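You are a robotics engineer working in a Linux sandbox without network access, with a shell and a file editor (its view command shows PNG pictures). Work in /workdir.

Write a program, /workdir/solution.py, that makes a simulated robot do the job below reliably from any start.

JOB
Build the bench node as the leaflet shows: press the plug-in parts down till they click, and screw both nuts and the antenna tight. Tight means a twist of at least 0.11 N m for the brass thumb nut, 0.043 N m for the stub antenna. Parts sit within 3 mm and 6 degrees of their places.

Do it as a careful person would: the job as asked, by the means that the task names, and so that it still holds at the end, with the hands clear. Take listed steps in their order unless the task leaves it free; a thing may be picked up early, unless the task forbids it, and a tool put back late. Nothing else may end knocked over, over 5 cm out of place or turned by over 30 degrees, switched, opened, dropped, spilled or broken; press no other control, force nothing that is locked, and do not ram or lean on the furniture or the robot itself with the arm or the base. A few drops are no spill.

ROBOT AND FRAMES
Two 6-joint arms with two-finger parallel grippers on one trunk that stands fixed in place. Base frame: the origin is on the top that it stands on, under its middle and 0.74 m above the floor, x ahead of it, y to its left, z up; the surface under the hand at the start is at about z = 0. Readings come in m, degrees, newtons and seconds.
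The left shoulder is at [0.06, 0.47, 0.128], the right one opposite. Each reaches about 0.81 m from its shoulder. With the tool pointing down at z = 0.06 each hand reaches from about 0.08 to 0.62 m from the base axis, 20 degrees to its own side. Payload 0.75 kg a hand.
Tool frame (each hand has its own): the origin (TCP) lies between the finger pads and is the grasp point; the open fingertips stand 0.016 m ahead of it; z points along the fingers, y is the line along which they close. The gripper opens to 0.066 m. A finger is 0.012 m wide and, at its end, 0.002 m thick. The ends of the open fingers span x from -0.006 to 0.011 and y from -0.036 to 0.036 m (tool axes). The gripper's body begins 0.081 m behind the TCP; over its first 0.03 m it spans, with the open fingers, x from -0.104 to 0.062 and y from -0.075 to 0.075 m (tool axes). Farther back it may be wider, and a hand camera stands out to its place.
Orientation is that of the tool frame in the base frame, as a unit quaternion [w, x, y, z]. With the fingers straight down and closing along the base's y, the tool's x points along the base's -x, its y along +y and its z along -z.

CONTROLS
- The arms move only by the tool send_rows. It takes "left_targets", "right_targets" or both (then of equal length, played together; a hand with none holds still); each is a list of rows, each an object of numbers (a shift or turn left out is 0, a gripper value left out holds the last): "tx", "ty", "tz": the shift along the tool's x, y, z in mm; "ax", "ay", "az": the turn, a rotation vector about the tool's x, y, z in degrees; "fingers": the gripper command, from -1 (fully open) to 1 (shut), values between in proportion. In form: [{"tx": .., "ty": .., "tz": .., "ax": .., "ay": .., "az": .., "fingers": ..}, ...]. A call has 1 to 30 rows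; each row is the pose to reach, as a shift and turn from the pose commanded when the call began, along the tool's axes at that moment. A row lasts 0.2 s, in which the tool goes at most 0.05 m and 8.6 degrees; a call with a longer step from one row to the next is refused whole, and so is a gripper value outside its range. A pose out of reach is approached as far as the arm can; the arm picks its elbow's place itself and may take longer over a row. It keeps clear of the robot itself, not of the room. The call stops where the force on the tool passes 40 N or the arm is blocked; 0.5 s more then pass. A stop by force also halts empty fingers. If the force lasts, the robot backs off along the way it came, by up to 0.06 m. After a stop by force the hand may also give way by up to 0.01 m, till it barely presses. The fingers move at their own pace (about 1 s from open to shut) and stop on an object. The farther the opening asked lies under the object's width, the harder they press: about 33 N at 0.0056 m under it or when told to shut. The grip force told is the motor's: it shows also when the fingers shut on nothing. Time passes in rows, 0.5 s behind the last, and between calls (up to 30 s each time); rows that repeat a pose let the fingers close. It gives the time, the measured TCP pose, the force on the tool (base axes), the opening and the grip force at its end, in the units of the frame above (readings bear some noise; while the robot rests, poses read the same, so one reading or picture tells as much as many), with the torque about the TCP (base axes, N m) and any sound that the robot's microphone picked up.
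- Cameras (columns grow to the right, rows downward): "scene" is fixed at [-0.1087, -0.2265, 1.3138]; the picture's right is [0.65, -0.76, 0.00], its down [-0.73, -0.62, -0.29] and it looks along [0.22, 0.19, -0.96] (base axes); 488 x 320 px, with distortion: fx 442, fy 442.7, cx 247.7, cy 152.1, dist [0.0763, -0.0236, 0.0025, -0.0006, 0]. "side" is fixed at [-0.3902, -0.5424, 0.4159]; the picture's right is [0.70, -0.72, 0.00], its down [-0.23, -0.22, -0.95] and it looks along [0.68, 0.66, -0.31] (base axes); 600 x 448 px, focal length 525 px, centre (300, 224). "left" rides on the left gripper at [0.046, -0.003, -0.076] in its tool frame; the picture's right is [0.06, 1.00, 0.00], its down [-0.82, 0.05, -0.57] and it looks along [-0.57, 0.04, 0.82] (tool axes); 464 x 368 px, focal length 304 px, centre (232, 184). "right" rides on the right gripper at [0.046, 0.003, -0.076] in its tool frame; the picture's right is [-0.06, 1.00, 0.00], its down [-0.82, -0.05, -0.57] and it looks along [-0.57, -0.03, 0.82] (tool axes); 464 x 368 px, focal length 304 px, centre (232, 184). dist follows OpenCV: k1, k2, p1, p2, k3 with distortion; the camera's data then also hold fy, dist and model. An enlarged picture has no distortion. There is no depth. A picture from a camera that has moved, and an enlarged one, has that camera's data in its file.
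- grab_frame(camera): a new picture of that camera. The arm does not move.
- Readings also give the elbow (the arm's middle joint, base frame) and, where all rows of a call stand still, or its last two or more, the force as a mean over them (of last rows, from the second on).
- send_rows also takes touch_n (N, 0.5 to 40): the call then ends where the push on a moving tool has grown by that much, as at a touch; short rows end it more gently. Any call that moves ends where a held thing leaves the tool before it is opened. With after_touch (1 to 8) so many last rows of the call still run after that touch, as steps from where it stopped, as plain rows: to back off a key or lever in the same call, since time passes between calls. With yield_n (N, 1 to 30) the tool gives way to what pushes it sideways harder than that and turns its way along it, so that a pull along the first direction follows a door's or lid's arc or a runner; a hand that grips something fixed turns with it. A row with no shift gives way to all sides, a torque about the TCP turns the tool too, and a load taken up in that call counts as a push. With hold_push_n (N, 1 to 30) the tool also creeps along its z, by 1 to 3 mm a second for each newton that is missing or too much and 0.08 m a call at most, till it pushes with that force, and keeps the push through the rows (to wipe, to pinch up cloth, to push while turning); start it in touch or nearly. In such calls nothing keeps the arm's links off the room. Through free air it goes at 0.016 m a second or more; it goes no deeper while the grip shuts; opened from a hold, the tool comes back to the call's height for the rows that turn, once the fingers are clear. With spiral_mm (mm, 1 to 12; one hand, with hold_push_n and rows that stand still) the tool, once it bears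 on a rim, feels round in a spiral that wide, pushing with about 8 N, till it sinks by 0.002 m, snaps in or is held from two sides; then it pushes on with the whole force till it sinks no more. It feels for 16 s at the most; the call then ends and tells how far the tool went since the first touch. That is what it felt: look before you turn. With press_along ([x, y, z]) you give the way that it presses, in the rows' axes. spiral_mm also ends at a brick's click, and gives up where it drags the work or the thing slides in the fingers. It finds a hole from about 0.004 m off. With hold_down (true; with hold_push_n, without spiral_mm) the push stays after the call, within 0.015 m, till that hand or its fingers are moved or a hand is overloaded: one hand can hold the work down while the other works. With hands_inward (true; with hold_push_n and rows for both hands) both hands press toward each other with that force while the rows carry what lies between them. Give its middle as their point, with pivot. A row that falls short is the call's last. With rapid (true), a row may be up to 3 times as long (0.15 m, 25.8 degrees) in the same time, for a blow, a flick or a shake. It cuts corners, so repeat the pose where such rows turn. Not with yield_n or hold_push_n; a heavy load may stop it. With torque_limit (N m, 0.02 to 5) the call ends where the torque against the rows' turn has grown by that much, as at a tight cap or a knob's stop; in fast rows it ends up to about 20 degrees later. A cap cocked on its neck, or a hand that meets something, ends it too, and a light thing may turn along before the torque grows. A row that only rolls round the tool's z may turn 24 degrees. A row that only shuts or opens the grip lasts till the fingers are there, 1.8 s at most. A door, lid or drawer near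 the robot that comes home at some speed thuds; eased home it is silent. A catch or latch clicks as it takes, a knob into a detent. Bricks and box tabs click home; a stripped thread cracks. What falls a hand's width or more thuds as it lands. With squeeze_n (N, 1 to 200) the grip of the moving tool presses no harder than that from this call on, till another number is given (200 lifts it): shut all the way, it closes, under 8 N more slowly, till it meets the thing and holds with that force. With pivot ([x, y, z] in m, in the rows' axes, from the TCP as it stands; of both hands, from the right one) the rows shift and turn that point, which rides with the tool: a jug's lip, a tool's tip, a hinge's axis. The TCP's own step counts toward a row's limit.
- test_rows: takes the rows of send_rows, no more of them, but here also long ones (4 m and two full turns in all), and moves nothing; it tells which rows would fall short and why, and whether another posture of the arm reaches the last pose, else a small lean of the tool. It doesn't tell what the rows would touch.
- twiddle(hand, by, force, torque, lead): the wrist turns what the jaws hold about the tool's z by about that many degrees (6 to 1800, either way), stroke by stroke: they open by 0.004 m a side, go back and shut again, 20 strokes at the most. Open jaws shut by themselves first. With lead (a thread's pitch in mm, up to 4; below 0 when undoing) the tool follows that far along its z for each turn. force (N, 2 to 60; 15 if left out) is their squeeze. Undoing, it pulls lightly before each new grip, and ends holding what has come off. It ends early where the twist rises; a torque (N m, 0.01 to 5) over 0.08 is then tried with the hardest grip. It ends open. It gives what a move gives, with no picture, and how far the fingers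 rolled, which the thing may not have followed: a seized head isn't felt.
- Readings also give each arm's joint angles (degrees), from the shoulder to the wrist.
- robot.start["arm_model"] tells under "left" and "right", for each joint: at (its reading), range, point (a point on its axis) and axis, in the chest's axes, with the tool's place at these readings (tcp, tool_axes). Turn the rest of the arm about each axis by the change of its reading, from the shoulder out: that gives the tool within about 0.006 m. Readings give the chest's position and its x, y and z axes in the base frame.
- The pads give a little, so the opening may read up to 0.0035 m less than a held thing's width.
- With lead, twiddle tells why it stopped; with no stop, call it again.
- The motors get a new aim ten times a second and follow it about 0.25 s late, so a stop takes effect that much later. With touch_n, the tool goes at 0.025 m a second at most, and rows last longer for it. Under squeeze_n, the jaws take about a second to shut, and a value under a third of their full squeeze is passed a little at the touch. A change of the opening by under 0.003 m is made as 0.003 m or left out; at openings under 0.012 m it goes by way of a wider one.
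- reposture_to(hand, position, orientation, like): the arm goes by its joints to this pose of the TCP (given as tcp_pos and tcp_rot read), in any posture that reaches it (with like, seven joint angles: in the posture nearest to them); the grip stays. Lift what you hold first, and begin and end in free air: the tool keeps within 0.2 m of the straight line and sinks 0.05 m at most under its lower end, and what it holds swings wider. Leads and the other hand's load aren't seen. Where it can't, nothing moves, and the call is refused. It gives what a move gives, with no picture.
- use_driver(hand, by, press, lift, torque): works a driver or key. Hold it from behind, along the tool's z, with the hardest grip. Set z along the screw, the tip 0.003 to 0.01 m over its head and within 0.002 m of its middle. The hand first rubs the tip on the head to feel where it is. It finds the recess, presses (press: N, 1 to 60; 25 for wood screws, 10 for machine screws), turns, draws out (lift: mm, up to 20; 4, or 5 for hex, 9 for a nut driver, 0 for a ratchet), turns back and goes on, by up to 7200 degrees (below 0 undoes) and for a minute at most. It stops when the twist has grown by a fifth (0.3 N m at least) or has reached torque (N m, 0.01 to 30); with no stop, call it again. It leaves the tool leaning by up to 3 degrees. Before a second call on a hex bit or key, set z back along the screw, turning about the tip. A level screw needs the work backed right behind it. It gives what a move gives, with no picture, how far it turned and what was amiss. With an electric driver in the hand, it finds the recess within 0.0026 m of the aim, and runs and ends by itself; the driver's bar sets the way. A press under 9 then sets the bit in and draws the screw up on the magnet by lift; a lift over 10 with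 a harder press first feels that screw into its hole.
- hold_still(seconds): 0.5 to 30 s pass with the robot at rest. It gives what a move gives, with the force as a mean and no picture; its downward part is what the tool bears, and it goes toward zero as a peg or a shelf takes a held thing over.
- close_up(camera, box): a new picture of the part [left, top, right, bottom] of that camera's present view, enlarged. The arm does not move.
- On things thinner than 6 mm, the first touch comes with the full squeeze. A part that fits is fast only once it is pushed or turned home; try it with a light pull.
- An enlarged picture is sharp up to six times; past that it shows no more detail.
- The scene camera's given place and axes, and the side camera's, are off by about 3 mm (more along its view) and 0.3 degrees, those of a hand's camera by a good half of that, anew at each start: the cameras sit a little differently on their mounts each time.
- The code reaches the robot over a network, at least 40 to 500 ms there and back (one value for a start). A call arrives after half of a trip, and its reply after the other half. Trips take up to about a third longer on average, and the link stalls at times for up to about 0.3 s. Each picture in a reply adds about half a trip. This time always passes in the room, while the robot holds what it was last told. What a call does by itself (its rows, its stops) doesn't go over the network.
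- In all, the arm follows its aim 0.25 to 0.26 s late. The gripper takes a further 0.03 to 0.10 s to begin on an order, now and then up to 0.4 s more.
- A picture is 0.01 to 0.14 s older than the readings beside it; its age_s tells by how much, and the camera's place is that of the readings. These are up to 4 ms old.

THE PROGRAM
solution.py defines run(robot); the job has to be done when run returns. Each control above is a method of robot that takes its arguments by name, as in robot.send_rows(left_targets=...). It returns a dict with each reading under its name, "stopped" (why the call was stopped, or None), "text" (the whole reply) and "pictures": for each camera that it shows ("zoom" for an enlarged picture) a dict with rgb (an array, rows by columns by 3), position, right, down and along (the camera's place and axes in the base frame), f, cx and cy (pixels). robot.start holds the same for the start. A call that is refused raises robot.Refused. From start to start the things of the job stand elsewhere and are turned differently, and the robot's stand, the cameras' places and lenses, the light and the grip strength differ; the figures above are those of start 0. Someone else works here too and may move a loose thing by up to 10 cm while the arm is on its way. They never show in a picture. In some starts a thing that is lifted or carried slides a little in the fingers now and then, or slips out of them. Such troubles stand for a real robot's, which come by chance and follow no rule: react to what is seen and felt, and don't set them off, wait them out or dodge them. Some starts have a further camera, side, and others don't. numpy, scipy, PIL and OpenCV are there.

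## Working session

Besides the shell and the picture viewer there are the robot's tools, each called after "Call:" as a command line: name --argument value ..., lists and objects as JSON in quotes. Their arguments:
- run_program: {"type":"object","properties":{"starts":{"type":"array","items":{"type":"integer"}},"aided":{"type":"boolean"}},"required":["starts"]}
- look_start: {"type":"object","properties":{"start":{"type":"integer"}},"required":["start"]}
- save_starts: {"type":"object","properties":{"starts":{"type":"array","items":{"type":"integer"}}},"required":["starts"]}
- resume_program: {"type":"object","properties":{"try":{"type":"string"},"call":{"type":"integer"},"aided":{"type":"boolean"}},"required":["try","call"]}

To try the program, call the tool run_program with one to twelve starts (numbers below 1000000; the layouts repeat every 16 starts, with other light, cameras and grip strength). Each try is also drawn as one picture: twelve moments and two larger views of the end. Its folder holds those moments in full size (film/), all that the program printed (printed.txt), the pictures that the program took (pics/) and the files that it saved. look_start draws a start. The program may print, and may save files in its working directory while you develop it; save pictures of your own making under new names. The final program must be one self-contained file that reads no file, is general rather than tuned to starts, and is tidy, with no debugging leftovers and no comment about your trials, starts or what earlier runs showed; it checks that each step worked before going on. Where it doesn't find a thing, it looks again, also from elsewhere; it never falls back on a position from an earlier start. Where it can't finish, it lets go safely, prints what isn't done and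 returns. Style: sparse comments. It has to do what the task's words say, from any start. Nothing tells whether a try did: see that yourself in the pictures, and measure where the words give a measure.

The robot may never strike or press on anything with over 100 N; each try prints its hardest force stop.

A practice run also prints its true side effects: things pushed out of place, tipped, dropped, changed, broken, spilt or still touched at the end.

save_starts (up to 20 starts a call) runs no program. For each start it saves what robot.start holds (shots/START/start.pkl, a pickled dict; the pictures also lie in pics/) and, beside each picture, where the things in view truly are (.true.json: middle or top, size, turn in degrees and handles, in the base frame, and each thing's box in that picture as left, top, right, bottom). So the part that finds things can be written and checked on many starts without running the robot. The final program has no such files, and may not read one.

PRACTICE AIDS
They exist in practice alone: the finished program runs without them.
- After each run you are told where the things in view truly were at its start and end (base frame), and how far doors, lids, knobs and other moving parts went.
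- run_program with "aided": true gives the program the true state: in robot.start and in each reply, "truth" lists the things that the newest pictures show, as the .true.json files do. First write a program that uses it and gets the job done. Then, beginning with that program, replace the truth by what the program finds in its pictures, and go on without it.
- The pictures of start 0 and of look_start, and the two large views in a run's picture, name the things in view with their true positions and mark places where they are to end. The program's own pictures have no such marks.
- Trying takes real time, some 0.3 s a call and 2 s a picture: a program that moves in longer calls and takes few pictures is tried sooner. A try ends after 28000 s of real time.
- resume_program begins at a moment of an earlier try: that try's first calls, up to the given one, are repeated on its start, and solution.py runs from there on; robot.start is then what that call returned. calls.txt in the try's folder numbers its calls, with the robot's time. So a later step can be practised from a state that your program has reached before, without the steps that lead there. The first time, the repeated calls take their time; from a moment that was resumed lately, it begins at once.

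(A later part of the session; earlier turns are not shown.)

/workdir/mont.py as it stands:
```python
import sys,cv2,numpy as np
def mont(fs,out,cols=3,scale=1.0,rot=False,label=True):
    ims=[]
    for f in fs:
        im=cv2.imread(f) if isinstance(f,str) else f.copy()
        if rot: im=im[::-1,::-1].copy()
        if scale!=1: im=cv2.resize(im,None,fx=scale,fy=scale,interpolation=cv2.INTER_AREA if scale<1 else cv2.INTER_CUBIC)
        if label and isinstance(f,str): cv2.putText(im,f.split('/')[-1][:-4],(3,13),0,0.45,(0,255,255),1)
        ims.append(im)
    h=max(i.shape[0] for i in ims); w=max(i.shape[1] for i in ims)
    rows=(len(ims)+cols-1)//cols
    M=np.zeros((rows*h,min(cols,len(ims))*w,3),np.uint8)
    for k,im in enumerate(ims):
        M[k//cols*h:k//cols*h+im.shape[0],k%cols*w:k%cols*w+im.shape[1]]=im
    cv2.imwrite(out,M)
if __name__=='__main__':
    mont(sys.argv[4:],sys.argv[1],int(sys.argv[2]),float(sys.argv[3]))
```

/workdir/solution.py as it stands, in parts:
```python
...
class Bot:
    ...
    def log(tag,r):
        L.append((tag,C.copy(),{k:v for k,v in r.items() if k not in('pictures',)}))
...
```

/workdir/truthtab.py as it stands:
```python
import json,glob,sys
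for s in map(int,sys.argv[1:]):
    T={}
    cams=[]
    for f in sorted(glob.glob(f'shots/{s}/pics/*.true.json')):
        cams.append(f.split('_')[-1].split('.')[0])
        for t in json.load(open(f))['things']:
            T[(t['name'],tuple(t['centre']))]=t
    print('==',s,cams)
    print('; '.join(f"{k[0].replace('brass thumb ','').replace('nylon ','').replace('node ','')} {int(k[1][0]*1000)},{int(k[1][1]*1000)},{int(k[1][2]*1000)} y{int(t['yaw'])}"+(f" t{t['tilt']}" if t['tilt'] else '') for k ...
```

View /tmp/m.png

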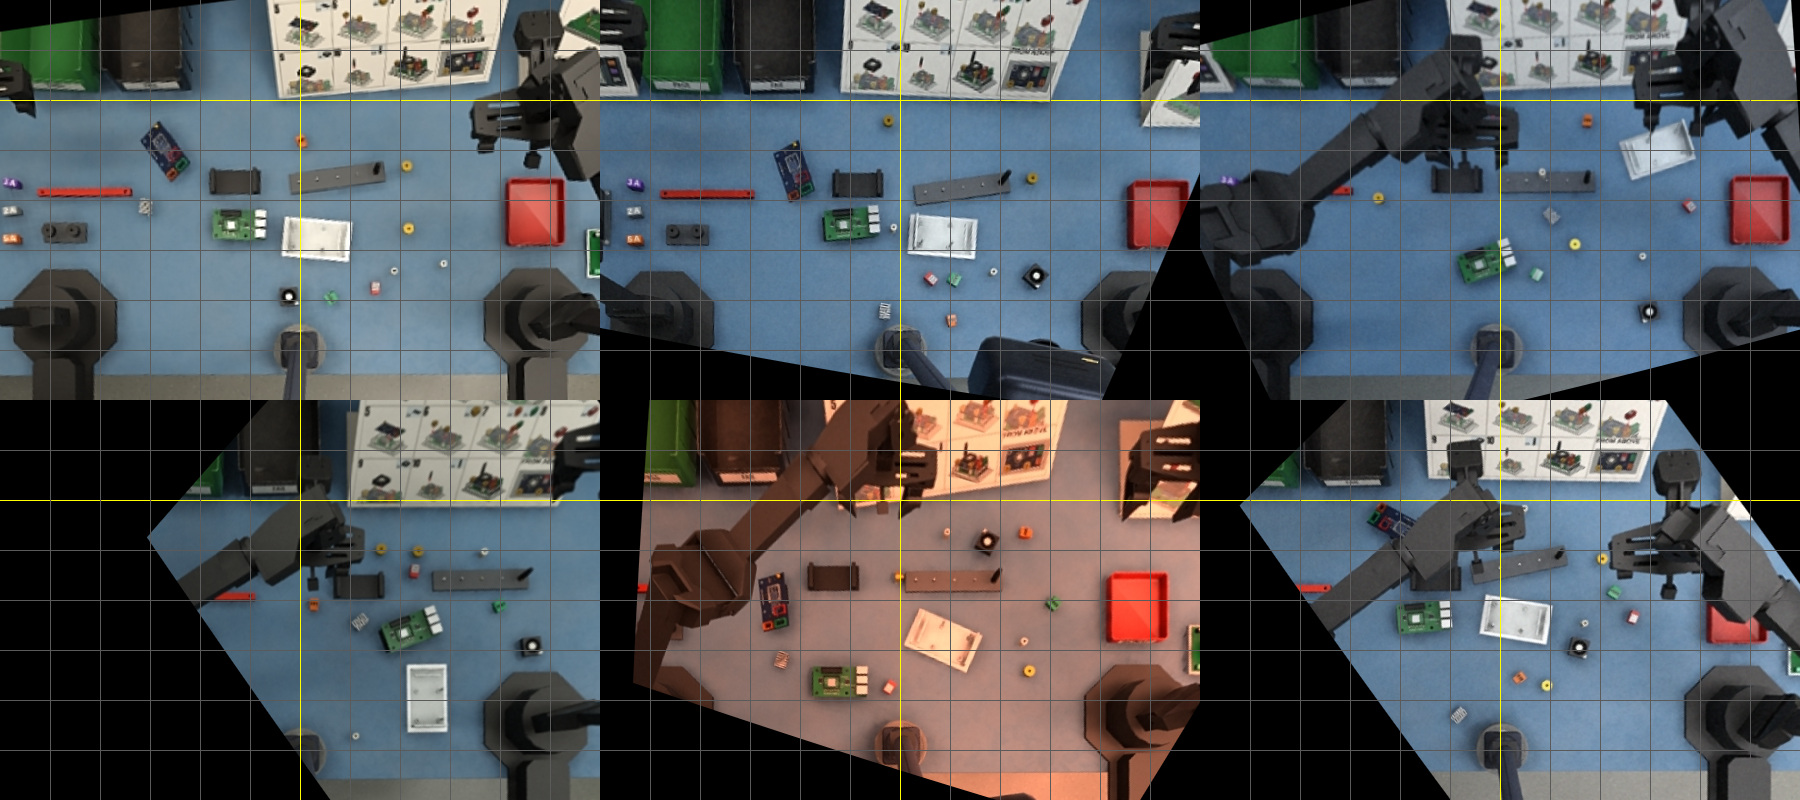

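```bash
mkdir -p /workdir/src; cd /workdir; cat > src/a_geom.py <<'E'
"""Builds the bench node. Lengths are in mm, angles in degrees, poses are 4 x 4 matrices."""
import itertools

import cv2
import numpy as np
from scipy.spatial import ConvexHull
from scipy.spatial.transform import Rotation

# ---------------------------------------------------------------- geometry

X, Y, Z = np.eye(3)
DOWN = np.diag([-1.0, 1.0, -1.0])
norm = np.linalg.norm


def unit(v):
    return v / (norm(v, axis=-1, keepdims=True) + 1e-12)


def rot(vector):
    return cv2.Rodrigues(np.radians(np.asarray(vector, float)))[0]


def rotvec(R):
    return np.degrees(Rotation.from_matrix(R[:3, :3]).as_rotvec())


def pose(R=None, p=(0, 0, 0)):
    T = np.eye(4)
    if R is not None:
        T[:3, :3] = R
    T[:3, 3] = p
    return T


def shift(x=0.0, y=0.0, z=0.0):
    return pose(None, (x, y, z))


def turn(vector):
    return pose(rot(vector))


def inv(T):
    return pose(T[:3, :3].T, -T[:3, :3].T @ T[:3, 3])


def apply(T, points):
    return np.asarray(points, float) @ T[:3, :3].T + T[:3, 3]


def angle(a, b):
    return np.degrees(np.arccos(np.clip(unit(a) @ unit(b), -1, 1)))


def wrap(a):
    return (a + 180.0) % 360.0 - 180.0


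def heading(v):
    return np.degrees(np.arctan2(v[1], v[0]))


def swing(a, b):
    """The shortest rotation that takes direction a to direction b."""
    axis = np.cross(a, b)
    if norm(axis) < 1e-9:
        axis = np.cross(a, X if abs(unit(a)[0]) < 0.9 else Y)
    return rot(unit(axis) * angle(a, b))


def blend(A, B, share):
    return pose(rot(rotvec(B[:3, :3] @ A[:3, :3].T) * share) @ A[:3, :3], A[:3, 3] + share * (B[:3, 3] - A[:3, 3]))


def gap(A, B):
    return norm(A[:3, 3] - B[:3, 3]), norm(rotvec(A[:3, :3] @ B[:3, :3].T))


E
cat > src/b_kin.py <<'E'
# ---------------------------------------------------------------- kinematics

SIDE = {"left": 1, "right": -1}
JOINT_AXES = np.array([Z, Y, Y, X, Y, X])
LINKS = np.array([[0, 0, 0], [59.55, 0, 300], [200, 0, 0], [100, 0, 0], [104.7, 0, 0], [95, 0, 0]])
FLANGE = np.array([[0, 0, 1], [0, 1, 0], [-1, 0, 0.0]])
LIMITS = np.array([[-175, 175], [-104, 70], [2, 178], [-175, 175], [-105, 126], [-175, 175.0]])


def shoulder(side):
    return np.array([60.0, 470.0 * SIDE[side], 128.0])


def chain(side, q):
    """The tool's pose, and a point on and the direction of each joint's axis."""
    p, R, points, axes = shoulder(side), np.eye(3), [], []
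    for j in range(6):
        points.append(p)
        axes.append(R @ JOINT_AXES[j])
        R = R @ rot(JOINT_AXES[j] * (q[j] - (90 if j == 2 else 0)))
        p = p + R @ LINKS[j]
    return pose(R @ FLANGE, p), np.array(points), np.array(axes)


def jacobian(side, q):
    T, points, axes = chain(side, q)
    return np.r_[np.radians(np.cross(axes, T[:3, 3] - points)).T, axes.T]


def solve_joints(side, T):
    """Joint angles with the elbow up and the wrist unflipped, or None out of reach."""
    wrist = T[:3, 3] - T[:3, 2] * LINKS[4:, 0].sum() - shoulder(side)
    upper, fore, span = norm(LINKS[1]), LINKS[2:4, 0].sum(), norm(wrist)
    if not 60 < span < upper + fore - 0.5:
        return None
    crook = np.degrees(np.arctan2(LINKS[1, 0], LINKS[1, 2]))
    at_shoulder = np.degrees(np.arccos((upper ** 2 + span ** 2 - fore ** 2) / (2 * upper * span)))
    at_elbow = np.degrees(np.arccos((upper ** 2 + fore ** 2 - span ** 2) / (2 * upper * fore)))
    q = [heading(wrist), angle(wrist, Z) - at_shoulder - crook, 180 + crook - at_elbow]
    M = (rot(Z * q[0]) @ rot(Y * (q[1] + q[2] - 90))).T @ T[:3, :3] @ FLANGE.T
    return np.r_[q, np.degrees([np.arctan2(M[1, 0], -M[2, 0]), np.arccos(np.clip(M[0, 0], -1, 1)),
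                                np.arctan2(M[0, 1], M[0, 2])])]


def joint_room(q):
    """How far the posture is from the nearest limit or from the stretched wrist."""
    if q is None:
        return -99.0
    return min((q - LIMITS[:, 0]).min(), (LIMITS[:, 1] - q).min(), q[4] - 12, q[2] - 13)


E
cat > dev/collect.py <<'E'
import pickle
np.set_printoptions(precision=2, suppress=True, linewidth=200)
def _cam(sg):
    r=np.array([0.06*sg,1,0]); a=unit(np.array([-0.572,0.035*sg,0.82])); r=unit(r-a*(r@a))
    return pose(np.c_[r,np.cross(a,r),a],(46.3,-2.5*sg,-76.3))
CAM={'left':_cam(1),'right':_cam(-1)}
BODY=np.array([(x,y,z) for x in(-104,0,62) for y in(-75,0,75) for z in(-81,-140)]+[(0,36,16),(0,-36,16)],float)
class Bot:
    def __init__(s,robot):
        s.r=robot; s.last=dict(robot.start); s.cmd={h:s.T(h) for h in SIDE}; s.L=[]
        s.truth={}
    def T(s,h):
        q=s.last[h+'_tcp_rot']
        return pose(Rotation.from_quat([q[1],q[2],q[3],q[0]]).as_matrix(), np.array(s.last[h+'_tcp_pos'])*1000)
    def upd(s,r):
        s.last.update(r)
        for t in r.get('truth',[]) or []: s.truth[(t['name'],tuple(t['centre']))]=t
        return r
    def rows(s,h,Ts,fingers=None,**kw):
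        while Ts:
            rows=[]
            for T in Ts[:30]:
                D=inv(s.cmd[h])@T
                row=dict(zip(('tx','ty','tz','ax','ay','az'),map(float,np.r_[D[:3,3],rotvec(D)])))
                if fingers is not None: row['fingers']=fingers
                rows.append(row)
            r=s.upd(s.r.send_rows(**{h+'_targets':rows},**kw)); s.cmd[h]=Ts[:30][-1]; Ts=Ts[30:]
            if r['stopped'] or 'short' in r['text']: print('STOP',r['stopped'],r['text'][:200]); s.cmd[h]=s.T(h); break
        return r
    def path(s,h,T):
        a=solve_joints(h,s.cmd[h]); b=solve_joints(h,T)
        n=1
        while True:
            P=[chain(h,a+(b-a)*i/n)[0] for i in range(n+1)]
            if all(gap(u,v)[0]<45 and gap(u,v)[1]<8.2 for u,v in zip(P,P[1:])): return P[1:]
            n+=1
    def free(s,T,floor=75):
        P=apply(T,BODY)
        return P[:,2].min()>floor and (P[:,0]-480-0.4*np.maximum(P[:,2]-130,0)).max()<0 and norm(P[:,:2]+np.outer(np.maximum(P[:,2]-60,0),(0.2,0)),axis=1).min()>75 and ((P[:,1]>-440)|(P[:,0]<420)).all()
    def ok(s,h,T):
        if joint_room(solve_joints(h,T))<6 or not s.free(T): return False
        if norm(T[:2,3]-shoulder(h)[:2])<200: return False
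        return all(s.free(U) for U in s.path(h,T))
    def go(s,h,T):
        P=s.path(h,T); return s.rows(h,P+[T])
    def project(s,h,P):
        q=apply(inv(s.T(h)@CAM[h]),P)
        return np.array([232+303.6*q[0]/q[2],184+303.6*q[1]/q[2]])
    def view(s,h,P,az,tilt,dist,side=0,off=(0,-0.15)):
        R=rot([0,0,az])@rot([side,-tilt,0])@DOWN
        c=np.array(P)-unit(R@CAM[h][:3,:3]@np.r_[off,1.])*dist
        return pose(R,c-R@CAM[h][:3,3])
    def zoom(s,cam,c,z,tag=None):
        W,H={'scene':(488,320),'side':(600,448)}.get(cam,(464,368))
        w,h=W/z,H/z
        x=min(max(c[0]-w/2,0),W-w); y=min(max(c[1]-h/2,0),H-h)
        p=s.upd(s.r.close_up(camera=cam,box=[float(x),float(y),float(x+w),float(y+h)]))['pictures']['zoom']
        s.L.append(dict(tag=tag,cam=cam,pic={k:v for k,v in p.items() if k!='rgb'},read={k:v for k,v in s.last.items() if k.startswith(cam+'_') or k=='time'},cmd=s.cmd.get(cam)))
        return p
def park(h): return pose(rot([0,0,-30*SIDE[h]])@DOWN,(270,480*SIDE[h],250))
def run(robot):
    b=Bot(robot); b.upd(robot.start); rng=np.random.default_rng(1)
    for h in SIDE:
        b.go(h,shift(z=max(0,250-b.cmd[h][2,3]))@b.cmd[h]); b.go(h,park(h))
    for c in [(x,y) for x in(81,244,407) for y in (53,160,267)]: b.zoom('scene',c,2.9,'tile')
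    things=[t for t in b.truth.values() if any(w in t['name'] for w in('chassis','computer','controller','spacer','cooler','brass','plug','radio','fan','antenna'))]
    print(len(things))
    for h in SIDE:
        b.zoom(h,(232,140),1.7,'fingers')
        todo=[]
        for t in things:
            P=np.array(t['centre'])*1000; big=t['size'][0]>0.1
            n=0
            for i in range(300):
                if big: a=(rng.uniform(-180,180),rng.uniform(-35,25),rng.uniform(200,380),rng.uniform(-20,20),(rng.uniform(-.3,.3),rng.uniform(-.35,-.1)))
                else: a=(rng.uniform(-180,180),rng.uniform(-15,5),rng.uniform(190,230))
                T=b.view(h,P,*a)
                if joint_room(solve_joints(h,T))>8 and b.free(T) and T[2,3]<300:
                    todo.append((T,t,P,min(5,a[2]/(95 if big else 60)))); n+=1
                    if n==(7 if big else 1): break
        while todo:
            q=solve_joints(h,b.cmd[h])
            todo.sort(key=lambda e:np.abs(solve_joints(h,e[0])-q).max())
            T,t,P,z=todo.pop(0)
            if not b.ok(h,T): continue
            b.go(h,T)
            b.zoom(h,b.project(h,P),z,t)
        U=shift(z=max(0,230-b.cmd[h][2,3]))@b.cmd[h]
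        if b.ok(h,U): b.go(h,U)
        b.go(h,park(h))
    pickle.dump((b.L,list(b.truth.values())),open('log.pkl','wb'))
E
cat src/a_geom.py src/b_kin.py dev/collect.py > solution.py; python3 -c "
from solution import *
for h in SIDE:
  q=np.array([30,10,80,20,70,-100.]); print(solve_joints(h,chain(h,q)[0]), solve_joints(h,park(h)))
"
```

```text
[  30.   10.   80.   20.   70. -100.] [  2.73 -28.02 112.49   0.    95.53  32.73]
[  30.   10.   80.   20.   70. -100.] [ -2.73 -28.02 112.49   0.    95.53 -32.73]
```

Call:
run_program --starts '[2,8,11,14]' --aided true

```text
start 2: the program ran to its end; ended at 146 s after 125 calls; force stops 0; side effects: none; picture: runs/006_start2/film.png
truly, at the start (base frame, m): node chassis middle [0.254, -0.03, 0.021], turned -99.0 degrees; computer board middle [0.257, 0.151, 0.031], turned -85.0 degrees; controller board middle [0.44, 0.207, 0.008], turned 61.0 degrees; nylon spacer middle [0.471, -0.045, 0.01], turned 163.0 degrees; nylon spacer middle [0.245, -0.164, 0.01], turned 32.0 degrees; chip cooler middle [0.064, 0.083, 0.008], turned 137.0 degrees; brass thumb nut middle [0.123, -0.09, 0.008], turned 107.0 degrees; brass thumb nut middle [0.373, -0.2, 0.008], turned 78.0 degrees; four-pole plug middle [0.309, -0.225, 0.006], turned -33.0 degrees; three-pole plug middle [0.137, -0.036, 0.006], turned 127.0 degrees; radio module middle [0.258, -0.261, 0.01], turned -112.0 degrees; clip-in fan middle [0.197, -0.153, 0.01], turned 166.0 degrees; stub antenna middle [0.379, -0.112, 0.033], turned 102.0 degrees; board rest middle [0.335, 0.13, 0.011], turned -90.0 degrees; peg block middle [0.363, -0.036, 0.008], turned -78.0 degrees; board rest middle [0.256, 0.157, 0.011], turned -85.0 degrees
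truly, at the end (base frame, m): node chassis middle [0.254, -0.03, 0.021], turned -99.0 degrees; computer board middle [0.257, 0.151, 0.031], turned -85.0 degrees; controller board middle [0.44, 0.207, 0.008], turned 61.0 degrees; nylon spacer middle [0.471, -0.045, 0.01], turned 163.0 degrees; nylon spacer middle [0.245, -0.164, 0.01], turned 32.0 degrees; chip cooler middle [0.064, 0.083, 0.008], turned 137.0 degrees; brass thumb nut middle [0.123, -0.09, 0.008], turned 107.0 degrees; brass thumb nut middle [0.373, -0.2, 0.008], turned 78.0 degrees; four-pole plug middle [0.309, -0.225, 0.006], turned -33.0 degrees; three-pole plug middle [0.137, -0.036, 0.006], turned 127.0 degrees; radio module middle [0.258, -0.261, 0.01], turned -112.0 degrees; clip-in fan middle [0.197, -0.153, 0.01], turned 166.0 degrees; stub antenna middle [0.379, -0.112, 0.033], turned 102.0 degrees; long thumb nut middle [0.191, -0.606, 0.057], turned -90.0 degrees; scrap tray middle [0.271, -0.465, 0.014], turned -90.0 degrees; locking bar middle [0.315, 0.43, 0.006], turned -90.0 degrees
s: [0.2154, 0.0425, 0.2362]
left_tcp_rot: [0.064, 0.906, -0.362, 0.21]
left_force: [-0.7, 5.5, -2.7]
left_wrist_torque: [-0.13, -0.01, -0.01]
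left_grip_width: 0.066
left_gripper_
STOP None time: 31.4
left_tcp_pos: [0.2153, 0.0423, 0.2365]
left_tcp_rot: [0.063, 0.906, -0.363, 0.21]
left_force: [-0.1, 4.7, -2.3]
left_wrist_torque: [-0.13, -0.01, -0.01]
left_grip_width: 0.066
left_gripper_
STOP None time: 37.4
left_tcp_pos: [0.1903, -0.0872, 0.1147]
left_tcp_rot: [-0.002, 0.993, -0.122, -0.005]
left_force: [-1.4, 8.4, -1.0]
left_wrist_torque: [-0.1, 0.0, 0.01]
left_grip_width: 0.066
left_gripper_
STOP None time: 44.5
left_tcp_pos: [0.1458, 0.1254, 0.127]
left_tcp_rot: [0.002, 0.916, 0.4, 0.01]
left_force: [2.0, -5.5, -0.6]
left_wrist_torque: [0.09, -0.06, -0.04]
left_grip_width: 0.066
left_gripper_force
STOP None time: 56.3
left_tcp_pos: [0.1925, 0.0946, 0.1806]
left_tcp_rot: [0.086, 0.029, 0.991, 0.093]
left_force: [1.8, -6.8, 1.7]
left_wrist_torque: [0.07, 0.09, 0.02]
left_grip_width: 0.066
left_gripper_forc
STOP None time: 62.5
left_tcp_pos: [0.1726, 0.1275, 0.2112]
left_tcp_rot: [0.067, -0.381, 0.922, -0.025]
left_force: [-1.3, 4.6, -2.3]
left_wrist_torque: [-0.13, 0.01, -0.03]
left_grip_width: 0.066
left_gripper
STOP None time: 68.0
left_tcp_pos: [0.1754, 0.02, 0.1704]
left_tcp_rot: [-0.07, -0.546, 0.799, -0.24]
left_force: [-0.4, -0.7, -3.7]
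left_wrist_torque: [-0.11, -0.02, 0.03]
left_grip_width: 0.066
left_gripper_f
STOP None time: 89.0
left_tcp_pos: [0.2716, 0.4805, 0.2484]
left_tcp_rot: [0.004, 0.261, 0.965, -0.023]
left_force: [2.3, -0.9, 1.2]
left_wrist_torque: [0.01, -0.01, -0.01]
left_grip_width: 0.066
left_gripper_f
STOP None time: 92.4
left_tcp_pos: [0.2714, 0.4806, 0.2485]
left_tcp_rot: [0.004, 0.26, 0.965, -0.023]
left_force: [2.4, 0.5, 0.0]
left_wrist_torque: [0.02, -0.03, 0.03]
left_grip_width: 0.066
left_gripper_forc
STOP None time: 99.4
left_tcp_pos: [0.271, 0.481, 0.2489]
left_tcp_rot: [0.005, 0.26, 0.965, -0.022]
left_force: [1.0, -0.3, 0.3]
left_wrist_torque: [-0.02, 0.0, 0.03]
left_grip_width: 0.066
left_gripper_force:
STOP None time: 109.5
left_tcp_pos: [0.2705, 0.4809, 0.249]
left_tcp_rot: [0.005, 0.261, 0.965, -0.022]
left_force: [1.8, 0.3, 0.8]
left_wrist_torque: [0.0, -0.04, -0.04]
left_grip_width: 0.066
left_gripper_for
STOP None time: 113.6
left_tcp_pos: [0.2706, 0.4805, 0.249]
left_tcp_rot: [0.005, 0.261, 0.965, -0.022]
left_force: [1.6, 0.8, -0.3]
left_wrist_torque: [-0.02, -0.03, 0.02]
left_grip_width: 0.066
left_gripper_f

start 8: the program ran to its end; ended at 135 s after 126 calls; force stops 0; side effects: none; picture: runs/006_start8/film.png
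truly, at the start (base frame, m): node chassis middle [0.232, -0.089, 0.021], turned -94.0 degrees; computer board middle [0.251, 0.093, 0.031], turned -85.0 degrees; controller board middle [0.359, 0.206, 0.008], turned -161.0 degrees; nylon spacer middle [0.158, -0.187, 0.01], turned 175.0 degrees; nylon spacer middle [0.245, 0.01, 0.01], turned 45.0 degrees; chip cooler middle [0.081, 0.027, 0.008], turned 176.0 degrees; brass thumb nut middle [0.459, 0.019, 0.008], turned -10.0 degrees; brass thumb nut middle [0.345, -0.267, 0.008], turned -155.0 degrees; four-pole plug middle [0.145, -0.111, 0.006], turned 60.0 degrees; three-pole plug middle [0.063, -0.107, 0.006], turned -170.0 degrees; radio module middle [0.145, -0.064, 0.01], turned -44.0 degrees; clip-in fan middle [0.15, -0.272, 0.01], turned 139.0 degrees; stub antenna middle [0.338, -0.206, 0.033], turned 98.0 degrees; purple fuse carrier middle [0.331, 0.52, 0.013], turned -99.0 degrees; grey fuse carrier middle [0.275, 0.52, 0.013], turned -84.0 degrees; locking bar middle [0.315, 0.38, 0.006], turned -90.0 degrees
truly, at the end (base frame, m): node chassis middle [0.232, -0.089, 0.021], turned -94.0 degrees; computer board middle [0.251, 0.093, 0.031], turned -85.0 degrees; controller board middle [0.359, 0.206, 0.008], turned -161.0 degrees; nylon spacer middle [0.158, -0.187, 0.01], turned 175.0 degrees; nylon spacer middle [0.245, 0.01, 0.01], turned 45.0 degrees; chip cooler middle [0.081, 0.027, 0.008], turned 176.0 degrees; brass thumb nut middle [0.459, 0.019, 0.008], turned -10.0 degrees; brass thumb nut middle [0.345, -0.267, 0.008], turned -155.0 degrees; four-pole plug middle [0.145, -0.111, 0.006], turned 60.0 degrees; three-pole plug middle [0.063, -0.107, 0.006], turned -170.0 degrees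; radio module middle [0.145, -0.064, 0.01], turned -44.0 degrees; clip-in fan middle [0.15, -0.272, 0.01], turned 139.0 degrees; stub antenna middle [0.338, -0.206, 0.033], turned 98.0 degrees; knurled nut middle [0.235, 0.444, 0.019], turned 90.0 degrees; grey fuse carrier middle [0.275, 0.52, 0.013], turned -84.0 degrees; knurled nut middle [0.235, 0.396, 0.019], turned 90.0 degrees
s: [0.177, -0.0096, 0.1278]
left_tcp_rot: [-0.013, 0.87, 0.493, 0.01]
left_force: [-0.8, 6.9, -1.1]
left_wrist_torque: [0.05, -0.02, -0.02]
left_grip_width: 0.066
left_gripper_fo
STOP None time: 38.7
left_tcp_pos: [0.213, -0.025, 0.2118]
left_tcp_rot: [0.101, 0.753, 0.648, 0.048]
left_force: [-1.6, 7.2, -2.6]
left_wrist_torque: [-0.12, -0.07, -0.03]
left_grip_width: 0.066
left_gripper_f
STOP None time: 47.1
left_tcp_pos: [0.2051, 0.0417, 0.1602]
left_tcp_rot: [0.084, -0.014, 0.992, 0.099]
left_force: [2.6, -7.9, 1.0]
left_wrist_torque: [0.02, 0.01, -0.03]
left_grip_width: 0.066
left_gripper_fo
STOP None time: 55.4
left_tcp_pos: [0.1702, 0.053, 0.1924]
left_tcp_rot: [0.023, -0.478, 0.878, -0.009]
left_force: [-0.3, 1.0, -2.5]
left_wrist_torque: [0.0, 0.05, -0.02]
left_grip_width: 0.066
left_gripper_fo
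STOP None time: 56.5
left_tcp_pos: [0.1711, 0.0486, 0.1929]
left_tcp_rot: [0.021, -0.479, 0.877, -0.02]
left_force: [0.9, -1.5, 0.6]
left_wrist_torque: [0.16, 0.07, 0.01]
left_grip_width: 0.066
left_gripper_for
STOP None time: 60.3
left_tcp_pos: [0.1846, -0.0857, 0.1533]
left_tcp_rot: [-0.021, -0.374, 0.926, -0.039]
left_force: [1.0, -5.0, 2.0]
left_wrist_torque: [0.13, 0.06, 0.01]
left_grip_width: 0.066
left_gripper_
STOP None time: 74.0
left_tcp_pos: [0.271, 0.4782, 0.2481]
left_tcp_rot: [-0.006, 0.26, 0.966, -0.014]
left_force: [2.5, -0.1, 1.2]
left_wrist_torque: [-0.01, 0.12, 0.0]
left_grip_width: 0.066
left_gripper_forc
STOP None time: 91.1
left_tcp_pos: [0.2705, 0.4782, 0.2476]
left_tcp_rot: [-0.004, 0.26, 0.966, -0.013]
left_force: [1.0, -1.1, 0.8]
left_wrist_torque: [-0.03, 0.07, -0.03]
left_grip_width: 0.066
left_gripper_f
STOP None time: 95.0
left_tcp_pos: [0.2704, 0.4782, 0.2477]
left_tcp_rot: [-0.004, 0.26, 0.966, -0.013]
left_force: [1.2, 0.0, 0.7]
left_wrist_torque: [-0.04, 0.07, 0.01]
left_grip_width: 0.066
left_gripper_for
STOP None time: 101.6
left_tcp_pos: [0.2703, 0.4782, 0.2478]
left_tcp_rot: [-0.003, 0.26, 0.966, -0.013]
left_force: [1.4, -0.1, 0.3]
left_wrist_torque: [0.01, 0.04, -0.03]
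left_grip_width: 0.066
left_gripper_f
STOP None time: 119.4
left_tcp_pos: [0.2699, 0.4784, 0.2481]
left_tcp_rot: [-0.002, 0.26, 0.966, -0.012]
left_force: [0.6, -0.5, 0.0]
left_wrist_torque: [-0.02, -0.01, -0.02]
left_grip_width: 0.066
left_gripper
STOP None time: 123.9
left_tcp_pos: [0.2698, 0.4784, 0.2482]
left_tcp_rot: [-0.002, 0.26, 0.966, -0.012]
left_force: [0.1, 0.3, 0.2]
left_wrist_torque: [-0.01, 0.01, -0.01]
left_grip_width: 0.066
left_gripper_f

start 11: the program ran to its end; ended at 139 s after 112 calls; force stops 0; side effects: none; picture: runs/006_start11/film.png
truly, at the start (base frame, m): node chassis middle [0.077, -0.2, 0.021], turned -100.0 degrees; computer board middle [0.25, -0.06, 0.031], turned -101.0 degrees; controller board middle [0.462, -0.014, 0.008], turned 55.0 degrees; nylon spacer middle [0.053, -0.064, 0.01], turned -177.0 degrees; nylon spacer middle [0.215, -0.223, 0.01], turned 90.0 degrees; chip cooler middle [0.284, -0.163, 0.008], turned 57.0 degrees; brass thumb nut middle [0.276, -0.227, 0.008], turned 45.0 degrees; brass thumb nut middle [0.373, -0.161, 0.009], turned 106.0 degrees; four-pole plug middle [0.246, -0.369, 0.006], turned -97.0 degrees; three-pole plug middle [0.284, -0.299, 0.006], turned -173.0 degrees; radio module middle [0.453, -0.135, 0.01], turned -45.0 degrees; clip-in fan middle [0.445, -0.232, 0.01], turned -147.0 degrees; stub antenna middle [0.357, -0.284, 0.033], turned 97.0 degrees; purple fuse carrier middle [0.33, 0.42, 0.013], turned -99.0 degrees; grey fuse carrier middle [0.275, 0.42, 0.013], turned -84.0 degrees; peg block middle [0.347, -0.207, 0.008], turned -83.0 degrees
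truly, at the end (base frame, m): node chassis middle [0.077, -0.2, 0.021], turned -100.0 degrees; computer board middle [0.25, -0.06, 0.031], turned -101.0 degrees; controller board middle [0.462, -0.014, 0.008], turned 55.0 degrees; nylon spacer middle [0.053, -0.064, 0.01], turned -177.0 degrees; nylon spacer middle [0.215, -0.223, 0.01], turned 90.0 degrees; chip cooler middle [0.284, -0.163, 0.008], turned 57.0 degrees; brass thumb nut middle [0.276, -0.227, 0.008], turned 45.0 degrees; brass thumb nut middle [0.373, -0.161, 0.009], turned 106.0 degrees; four-pole plug middle [0.246, -0.369, 0.006], turned -97.0 degrees; three-pole plug middle [0.284, -0.299, 0.006], turned -173.0 degrees; radio module middle [0.453, -0.135, 0.01], turned -45.0 degrees; clip-in fan middle [0.445, -0.232, 0.01], turned -147.0 degrees; stub antenna middle [0.357, -0.284, 0.033], turned 97.0 degrees; grey fuse carrier middle [0.275, 0.42, 0.013], turned -84.0 degrees; orange fuse carrier middle [0.22, 0.42, 0.013], turned -87.0 degrees; purple fuse carrier middle [0.33, 0.42, 0.013], turned -99.0 degrees
13
STOP None time: 25.4
left_tcp_pos: [0.2064, -0.0425, 0.1343]
left_tcp_rot: [0.053, -0.093, 0.994, 0.037]
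left_force: [-2.2, 9.8, -2.3]
left_wrist_torque: [-0.1, 0.01, 0.0]
left_grip_width: 0.0661
left_gripper_f
STOP None time: 26.6
left_tcp_pos: [0.2065, -0.0426, 0.1343]
left_tcp_rot: [0.053, -0.094, 0.993, 0.037]
left_force: [-1.3, 7.2, -1.4]
left_wrist_torque: [-0.07, 0.07, -0.01]
left_grip_width: 0.0661
left_grippe
STOP None time: 32.6
left_tcp_pos: [0.1392, -0.1168, 0.2569]
left_tcp_rot: [-0.242, -0.611, 0.739, -0.148]
left_force: [-1.3, 9.8, -4.5]
left_wrist_torque: [-0.08, 0.01, 0.01]
left_grip_width: 0.0661
left_gripp
STOP None time: 40.1
left_tcp_pos: [0.2101, -0.1001, 0.1745]
left_tcp_rot: [0.104, 0.752, 0.651, -0.012]
left_force: [0.7, -1.3, 1.3]
left_wrist_torque: [0.11, 0.03, 0.01]
left_grip_width: 0.0661
left_gripper_f
STOP None time: 41.3
left_tcp_pos: [0.2084, -0.1013, 0.1667]
left_tcp_rot: [0.099, 0.764, 0.637, -0.014]
left_force: [1.9, -8.2, 1.6]
left_wrist_torque: [0.1, 0.01, 0.03]
left_grip_width: 0.0661
left_gripper_fo
STOP None time: 42.6
left_tcp_pos: [0.208, -0.1013, 0.1667]
left_tcp_rot: [0.099, 0.765, 0.637, -0.014]
left_force: [1.2, -5.2, 0.8]
left_wrist_torque: [0.1, 0.01, 0.01]
left_grip_width: 0.0661
left_gripper_for
STOP None time: 43.8
left_tcp_pos: [0.2079, -0.1013, 0.1667]
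left_tcp_rot: [0.099, 0.765, 0.637, -0.014]
left_force: [0.8, -5.0, 1.5]
left_wrist_torque: [0.06, 0.01, 0.05]
left_grip_width: 0.0661
left_gripper_f
STOP None time: 93.2
left_tcp_pos: [0.2752, 0.485, 0.2435]
left_tcp_rot: [0.002, 0.261, 0.965, -0.021]
left_force: [1.5, 0.2, 0.4]
left_wrist_torque: [0.01, -0.04, 0.01]
left_grip_width: 0.0661
left_gripper_for
STOP None time: 94.5
left_tcp_pos: [0.2752, 0.485, 0.2435]
left_tcp_rot: [0.002, 0.261, 0.965, -0.021]
left_force: [1.3, 0.0, 0.4]
left_wrist_torque: [-0.07, -0.02, 0.01]
left_grip_width: 0.0661
left_gripper_fo
STOP None time: 117.6
left_tcp_pos: [0.2745, 0.4852, 0.2443]
left_tcp_rot: [0.004, 0.261, 0.965, -0.02]
left_force: [1.0, -0.5, -0.4]
left_wrist_torque: [-0.02, 0.02, -0.02]
left_grip_width: 0.0661
left_gripper

start 14: the program crashed; ended at 0 s after 0 calls; force stops 0; side effects: none; picture: runs/006_start14/film.png
truly, at the start (base frame, m): node chassis middle [0.212, -0.087, 0.021], turned 66.0 degrees; computer board middle [0.127, 0.116, 0.031], turned -91.0 degrees; controller board middle [0.285, 0.245, 0.008], turned -174.0 degrees; nylon spacer middle [0.418, -0.093, 0.01], turned -28.0 degrees; nylon spacer middle [0.205, -0.243, 0.01], turned 60.0 degrees; chip cooler middle [0.173, 0.231, 0.008], turned -21.0 degrees; brass thumb nut middle [0.335, 0.0, 0.009], turned 179.0 degrees; brass thumb nut middle [0.149, -0.255, 0.008], turned 100.0 degrees; four-pole plug middle [0.283, -0.306, 0.006], turned -47.0 degrees; three-pole plug middle [0.421, -0.25, 0.006], turned -98.0 degrees; radio module middle [0.118, 0.019, 0.01], turned -124.0 degrees; clip-in fan middle [0.4, -0.172, 0.01], turned -30.0 degrees; stub antenna middle [0.328, -0.186, 0.033], turned 90.0 degrees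; board rest middle [0.335, 0.13, 0.011], turned -90.0 degrees; peg block middle [0.328, -0.108, 0.008], turned -90.0 degrees; bench node leaflet middle [0.595, -0.075, 0.133], turned -82.0 degrees
truly, at the end (base frame, m): node chassis middle [0.212, -0.087, 0.021], turned 66.0 degrees; computer board middle [0.127, 0.116, 0.031], turned -91.0 degrees; controller board middle [0.285, 0.245, 0.008], turned -174.0 degrees; nylon spacer middle [0.418, -0.093, 0.01], turned -28.0 degrees; nylon spacer middle [0.205, -0.243, 0.01], turned 60.0 degrees; chip cooler middle [0.173, 0.231, 0.008], turned -21.0 degrees; brass thumb nut middle [0.335, 0.0, 0.009], turned 179.0 degrees; brass thumb nut middle [0.149, -0.255, 0.008], turned 100.0 degrees; four-pole plug middle [0.283, -0.306, 0.006], turned -47.0 degrees; three-pole plug middle [0.421, -0.25, 0.006], turned -98.0 degrees; radio module middle [0.118, 0.019, 0.01], turned -124.0 degrees; clip-in fan middle [0.4, -0.172, 0.01], turned -30.0 degrees; stub antenna middle [0.328, -0.186, 0.033], turned 90.0 degrees; board rest middle [0.335, 0.13, 0.011], turned -90.0 degrees; peg block middle [0.328, -0.108, 0.008], turned -90.0 degrees; bench node leaflet middle [0.595, -0.075, 0.133], turned -82.0 degrees
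Traceback (most recent call last):
  File "solution.py", line 194, in run
    b.go(h,shift(z=max(0,250-b.cmd[h][2,3]))@b.cmd[h]); b.go(h,park(h))
    ~~~~^^^^^^^^^^^^^^^^^^^^^^^^^^^^^^^^^^^^^^^^^^^^^^
  File "solution.py", line 175, in go
    P=s.path(h,T); return s.rows(h,P+[T])
  File "solution.py", line 164, in path
    P=[chain(h,a+(b-a)*i/n)[0] for i in range(n+1)]
                  ~^~
TypeError: unsupported operand type(s) for -: 'NoneType' and 'float'
```

```bash
cd /workdir
cat > src/c_shape.py <<'E'
# ---------------------------------------------------------------- shapes

# Colour under the light that gives the bench its own, and how far that colour can be trusted.
PAINTS = {
    "bench": ((100, 135, 172), 1.0), "metal": ((205, 207, 208), 0.2), "white": ((225, 225, 220), 0.6),
    "black": ((38, 38, 40), 0.9), "grey": ((135, 138, 145), 0.6), "brass": ((190, 155, 45), 0.8),
    "pcb": ((48, 125, 62), 0.9), "navy": ((42, 46, 84), 0.8), "red": ((195, 45, 50), 1.0),
    "orange": ((225, 112, 45), 1.0), "green": ((45, 160, 100), 1.0), "hole": ((60, 70, 80), 0.0),
    "slate": ((78, 78, 82), 0.8), "finger": ((25, 25, 25), 0.9),
}
PAINT = {name: i for i, name in enumerate(PAINTS)}
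COLOUR = np.array([c for c, _ in PAINTS.values()], np.float32)
TRUST = np.array([t for _, t in PAINTS.values()])


class Solid:
    """A convex piece. Only edges with weight are matched in pictures."""

    def __init__(self, points, paint, fillet=0.0, weight=1.0):
        hull = ConvexHull(np.asarray(points, float))
        self.paint, self.corners = PAINT[paint], hull.points[hull.vertices]
        normals = hull.equations[:, :3]
        self.planes = hull.equations[np.unique(hull.equations.round(5) + 0.0, axis=0, return_index=True)[1]]
        i, k = np.nonzero(hull.neighbors > np.arange(len(normals))[:, None])
        j = hull.neighbors[i, k]
        ends = [hull.points[hull.simplices[i, (k + n) % 3]] for n in (1, 2)]
        edges = np.c_[ends[0], ends[1], normals[i], normals[j], np.tile([fillet, weight], (len(i), 1))]
        keep = ((normals[i] * normals[j]).sum(1) < 0.9999) & (norm(ends[0] - ends[1], axis=1) > 0.1)
        if np.ptp(self.corners, axis=0).min() < 0.1:
            thin = np.ptp(self.corners, axis=0).argmin()
            keep &= ends[0][:, thin] > self.corners[:, thin].mean()
        self.edges = edges[keep & (weight > 0)]

    def moved(self, T):
        other = object.__new__(Solid)
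        R = T[:3, :3]
        other.paint, other.corners = self.paint, apply(T, self.corners)
        normals = self.planes[:, :3] @ R.T
        other.planes = np.c_[normals, self.planes[:, 3] - normals @ T[:3, 3]]
        e = self.edges
        other.edges = np.c_[apply(T, e[:, :3]), apply(T, e[:, 3:6]), e[:, 6:9] @ R.T, e[:, 9:12] @ R.T, e[:, 12:]]
        return other


def moved(solids, T):
    return [s.moved(T) for s in solids]


def corners(solids):
    return np.concatenate([s.corners for s in solids])


def layer(outline, z):
    return [(x, y, z) for x, y in outline]


def rect(x, y, sx, sy):
    return [(x + i * sx / 2, y + j * sy / 2) for i, j in ((-1, -1), (1, -1), (1, 1), (-1, 1))]


def circle(x, y, r, n=24):
    r *= 1 + 3.3 / n ** 2
    return [(x + r * np.cos(a), y + r * np.sin(a)) for a in np.arange(n) * 2 * np.pi / n]


def prism(outline, z0, z1, paint, **kw):
    return Solid(layer(outline, z0) + layer(outline, z1), paint, **kw)


def box(x, y, sx, sy, z0, z1, paint, **kw):
    return prism(rect(x, y, sx, sy), z0, z1, paint, **kw)


def lathe(x, y, profile, paint, **kw):
    return Solid([p for r, z in profile for p in layer(circle(x, y, r), z)], paint, **kw)


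def rod(x, y, r, z0, z1, paint, **kw):
    return lathe(x, y, [(r, z0), (r, z1)], paint, **kw)


def decal(outline, z, paint, **kw):
    return prism(outline, z, z + 0.02, paint, **kw)


def socket(x, y, sx, sy, wall, lead, z0, z1, paint):
    """Four walls with a lead-in round an opening of sx by sy."""
    rings = [(rect(x, y, sx + 2 * grow, sy + 2 * grow), z)
             for grow, z in ((0, z0), (0, z1 - lead), (lead, z1), (wall, z1), (wall, z0))]
    return [Solid([(*ring[k % 4], z) for ring, z in rings for k in (i, i + 1)], paint) for i in range(4)]


def cast(solids, eye, rays):
    """Where rays from the eye first meet the solids: distance (in ray lengths), paint, normal, solid."""
    depth, paint = np.full(len(rays), np.inf), np.zeros(len(rays), int)
    normal, which = np.zeros((len(rays), 3)), np.full(len(rays), -1)
    if not len(rays):
        return depth, paint, normal, which
    frame = swing(unit(rays).mean(0), Z)
    seen = rays @ frame.T
    u, v = seen[:, 0] / seen[:, 2], seen[:, 1] / seen[:, 2]
    for n, solid in enumerate(solids):
        c = (solid.corners - eye) @ frame.T
        if c[:, 2].min() > 1:
            (u0, v0), (u1, v1) = (c[:, :2] / c[:, 2:]).min(0), (c[:, :2] / c[:, 2:]).max(0)
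            near = np.flatnonzero((u >= u0) & (u <= u1) & (v >= v0) & (v <= v1))
        else:
            near = np.arange(len(rays))
        if not len(near):
            continue
        slope = rays[near] @ solid.planes[:, :3].T + 1e-12
        t = -(solid.planes[:, :3] @ eye + solid.planes[:, 3]) / slope
        entries = np.where(slope < 0, t, -np.inf)
        face = entries.argmax(1)
        enter = entries[np.arange(len(near)), face]
        hit = (enter < np.where(slope > 0, t, np.inf).min(1)) & (enter > 0) & (enter < depth[near])
        at = near[hit]
        depth[at], paint[at], normal[at], which[at] = enter[hit], solid.paint, solid.planes[face[hit], :3], n
    return depth, paint, normal, which


def outline(solids, eye, pixel, others=(), spacing=5.0):
    """Points on the edges that show from the eye, with their direction, weight and the paints beside them."""
    e = np.concatenate([s.edges for s in solids])
    facing = [(e[:, k:k + 3] * (eye - e[:, :3])).sum(1) > 0 for k in (6, 9)]
    rim = facing[0] != facing[1]
    keep = rim | (facing[0] & ((e[:, 6:9] * e[:, 9:12]).sum(1) < 0.87))
    e, rim = e[keep], rim[keep]
    along = e[:, 3:6] - e[:, :3]
    length = norm(np.cross(along, unit(e[:, :3] - eye)), axis=1) / (pixel * spacing)
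    count = np.maximum(np.round(length), 1).astype(int)
    k = np.repeat(np.arange(len(e)), count)
    share = (np.arange(len(k)) - np.repeat(np.cumsum(count) - count, count) + 0.5) / count[k]
    points, along, e, rim = e[k, :3] + along[k] * share[:, None], unit(along[k]), e[k], rim[k]
    weight = e[:, 13] * np.minimum(length / count, 1.3)[k]
    across = unit(np.cross(points - eye, along))
    mitre = e[:, 6:9] + e[:, 9:12]
    flip = np.where((across * mitre).sum(1) < 0, -1, 1)[:, None]
    across, along = across * flip, along * flip
    probes = np.r_[points - across * pixel * 0.6, points + across * pixel * 0.6]
    depth, paint, normal, which = cast(list(solids) + list(others), eye, probes - eye)
    n = len(points)
    depth = (np.minimum(depth, 9.0) - 1) * norm(probes - eye, axis=1)
    shown = np.minimum(depth[:n], depth[n:]) > -0.5 - 2.5 * pixel
    contrast = paint[:n] != paint[n:]
    shaded = ((normal[:n] * normal[n:]).sum(1) < 0.87) | (np.abs(depth[:n] - depth[n:]) > 1 + 5 * pixel)
    fillet = e[:, 12:13]
    points = points + fillet * (np.where(rim[:, None], across, unit(mitre))
                                - mitre / (1 + (e[:, 6:9] * e[:, 9:12]).sum(1))[:, None])
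    weight = weight * np.where(contrast, 1.0, np.where(fillet[:, 0] > 0, 0.3, 0.5))
    keep = shown & (contrast | shaded) & (which[:n] < len(solids))
    return points[keep], across[keep], weight[keep], paint[:n][keep], paint[n:][keep]


E
cat > dev/data.py <<'E'
import pickle,glob,cv2,numpy as np
def load(run):
    L,truth=pickle.load(open(run+'/log.pkl','rb'))
    fs=sorted(glob.glob(run+'/pics/*zoom.png'))
    assert len(fs)==len(L)
    for e,f in zip(L,fs): e['file']=f
    return L,truth
E
python3 - <<'E'
import sys; sys.path.insert(0,'dev')
from data import *
from mont import mont
import collections
for s in (2,8,11):
    L,t=load(f'runs/006_start{s}')
    print(s,collections.Counter((e['cam'],e['tag'] if isinstance(e['tag'],str) else e['tag']['name'].split()[0]) for e in L))
fs=[]
for s in (2,8,11):
    L,t=load(f'runs/006_start{s}')
    fs+=[e['file'] for e in L if e['tag']=='fingers'][:1]
    fs+=[e['file'] for e in L if not isinstance(e['tag'],str) and e['cam']=='right' and any(w in e['tag']['name'] for w in('brass','antenna','spacer'))]
mont(fs,'/tmp/m.png',6,0.6)
E
```

```text
2 Counter({('scene', 'tile'): 9, ('left', 'controller'): 7, ('left', 'node'): 7, ('left', 'computer'): 7, ('right', 'node'): 7, ('right', 'computer'): 7, ('right', 'controller'): 6, ('right', 'brass'): 2, ('left', 'fingers'): 1, ('left', 'three-pole'): 1, ('left', 'brass'): 1, ('left', 'chip'): 1, ('left', 'clip-in'): 1, ('right', 'fingers'): 1, ('right', 'three-pole'): 1, ('right', 'clip-in'): 1, ('right', 'four-pole'): 1, ('right', 'radio'): 1, ('right', 'nylon'): 1, ('right', 'stub'): 1})
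8 Counter({('scene', 'tile'): 9, ('left', 'controller'): 7, ('left', 'computer'): 7, ('left', 'node'): 7, ('right', 'node'): 7, ('right', 'computer'): 7, ('right', 'controller'): 7, ('right', 'nylon'): 2, ('left', 'fingers'): 1, ('left', 'radio'): 1, ('left', 'four-pole'): 1, ('left', 'brass'): 1, ('left', 'nylon'): 1, ('left', 'three-pole'): 1, ('right', 'fingers'): 1, ('right', 'brass'): 1, ('right', 'chip'): 1, ('right', 'four-pole'): 1, ('right', 'radio'): 1, ('right', 'stub'): 1})
11 Counter({('scene', 'tile'): 9, ('left', 'computer'): 7, ('left', 'node'): 7, ('right', 'computer'): 7, ('right', 'controller'): 7, ('left', 'controller'): 6, ('right', 'node'): 3, ('right', 'brass'): 2, ('left', 'fingers'): 1, ('right', 'fingers'): 1, ('right', 'three-pole'): 1, ('right', 'nylon'): 1, ('right', 'four-pole'): 1, ('right', 'radio'): 1, ('right', 'clip-in'): 1, ('right', 'stub'): 1, ('right', 'chip'): 1})
```

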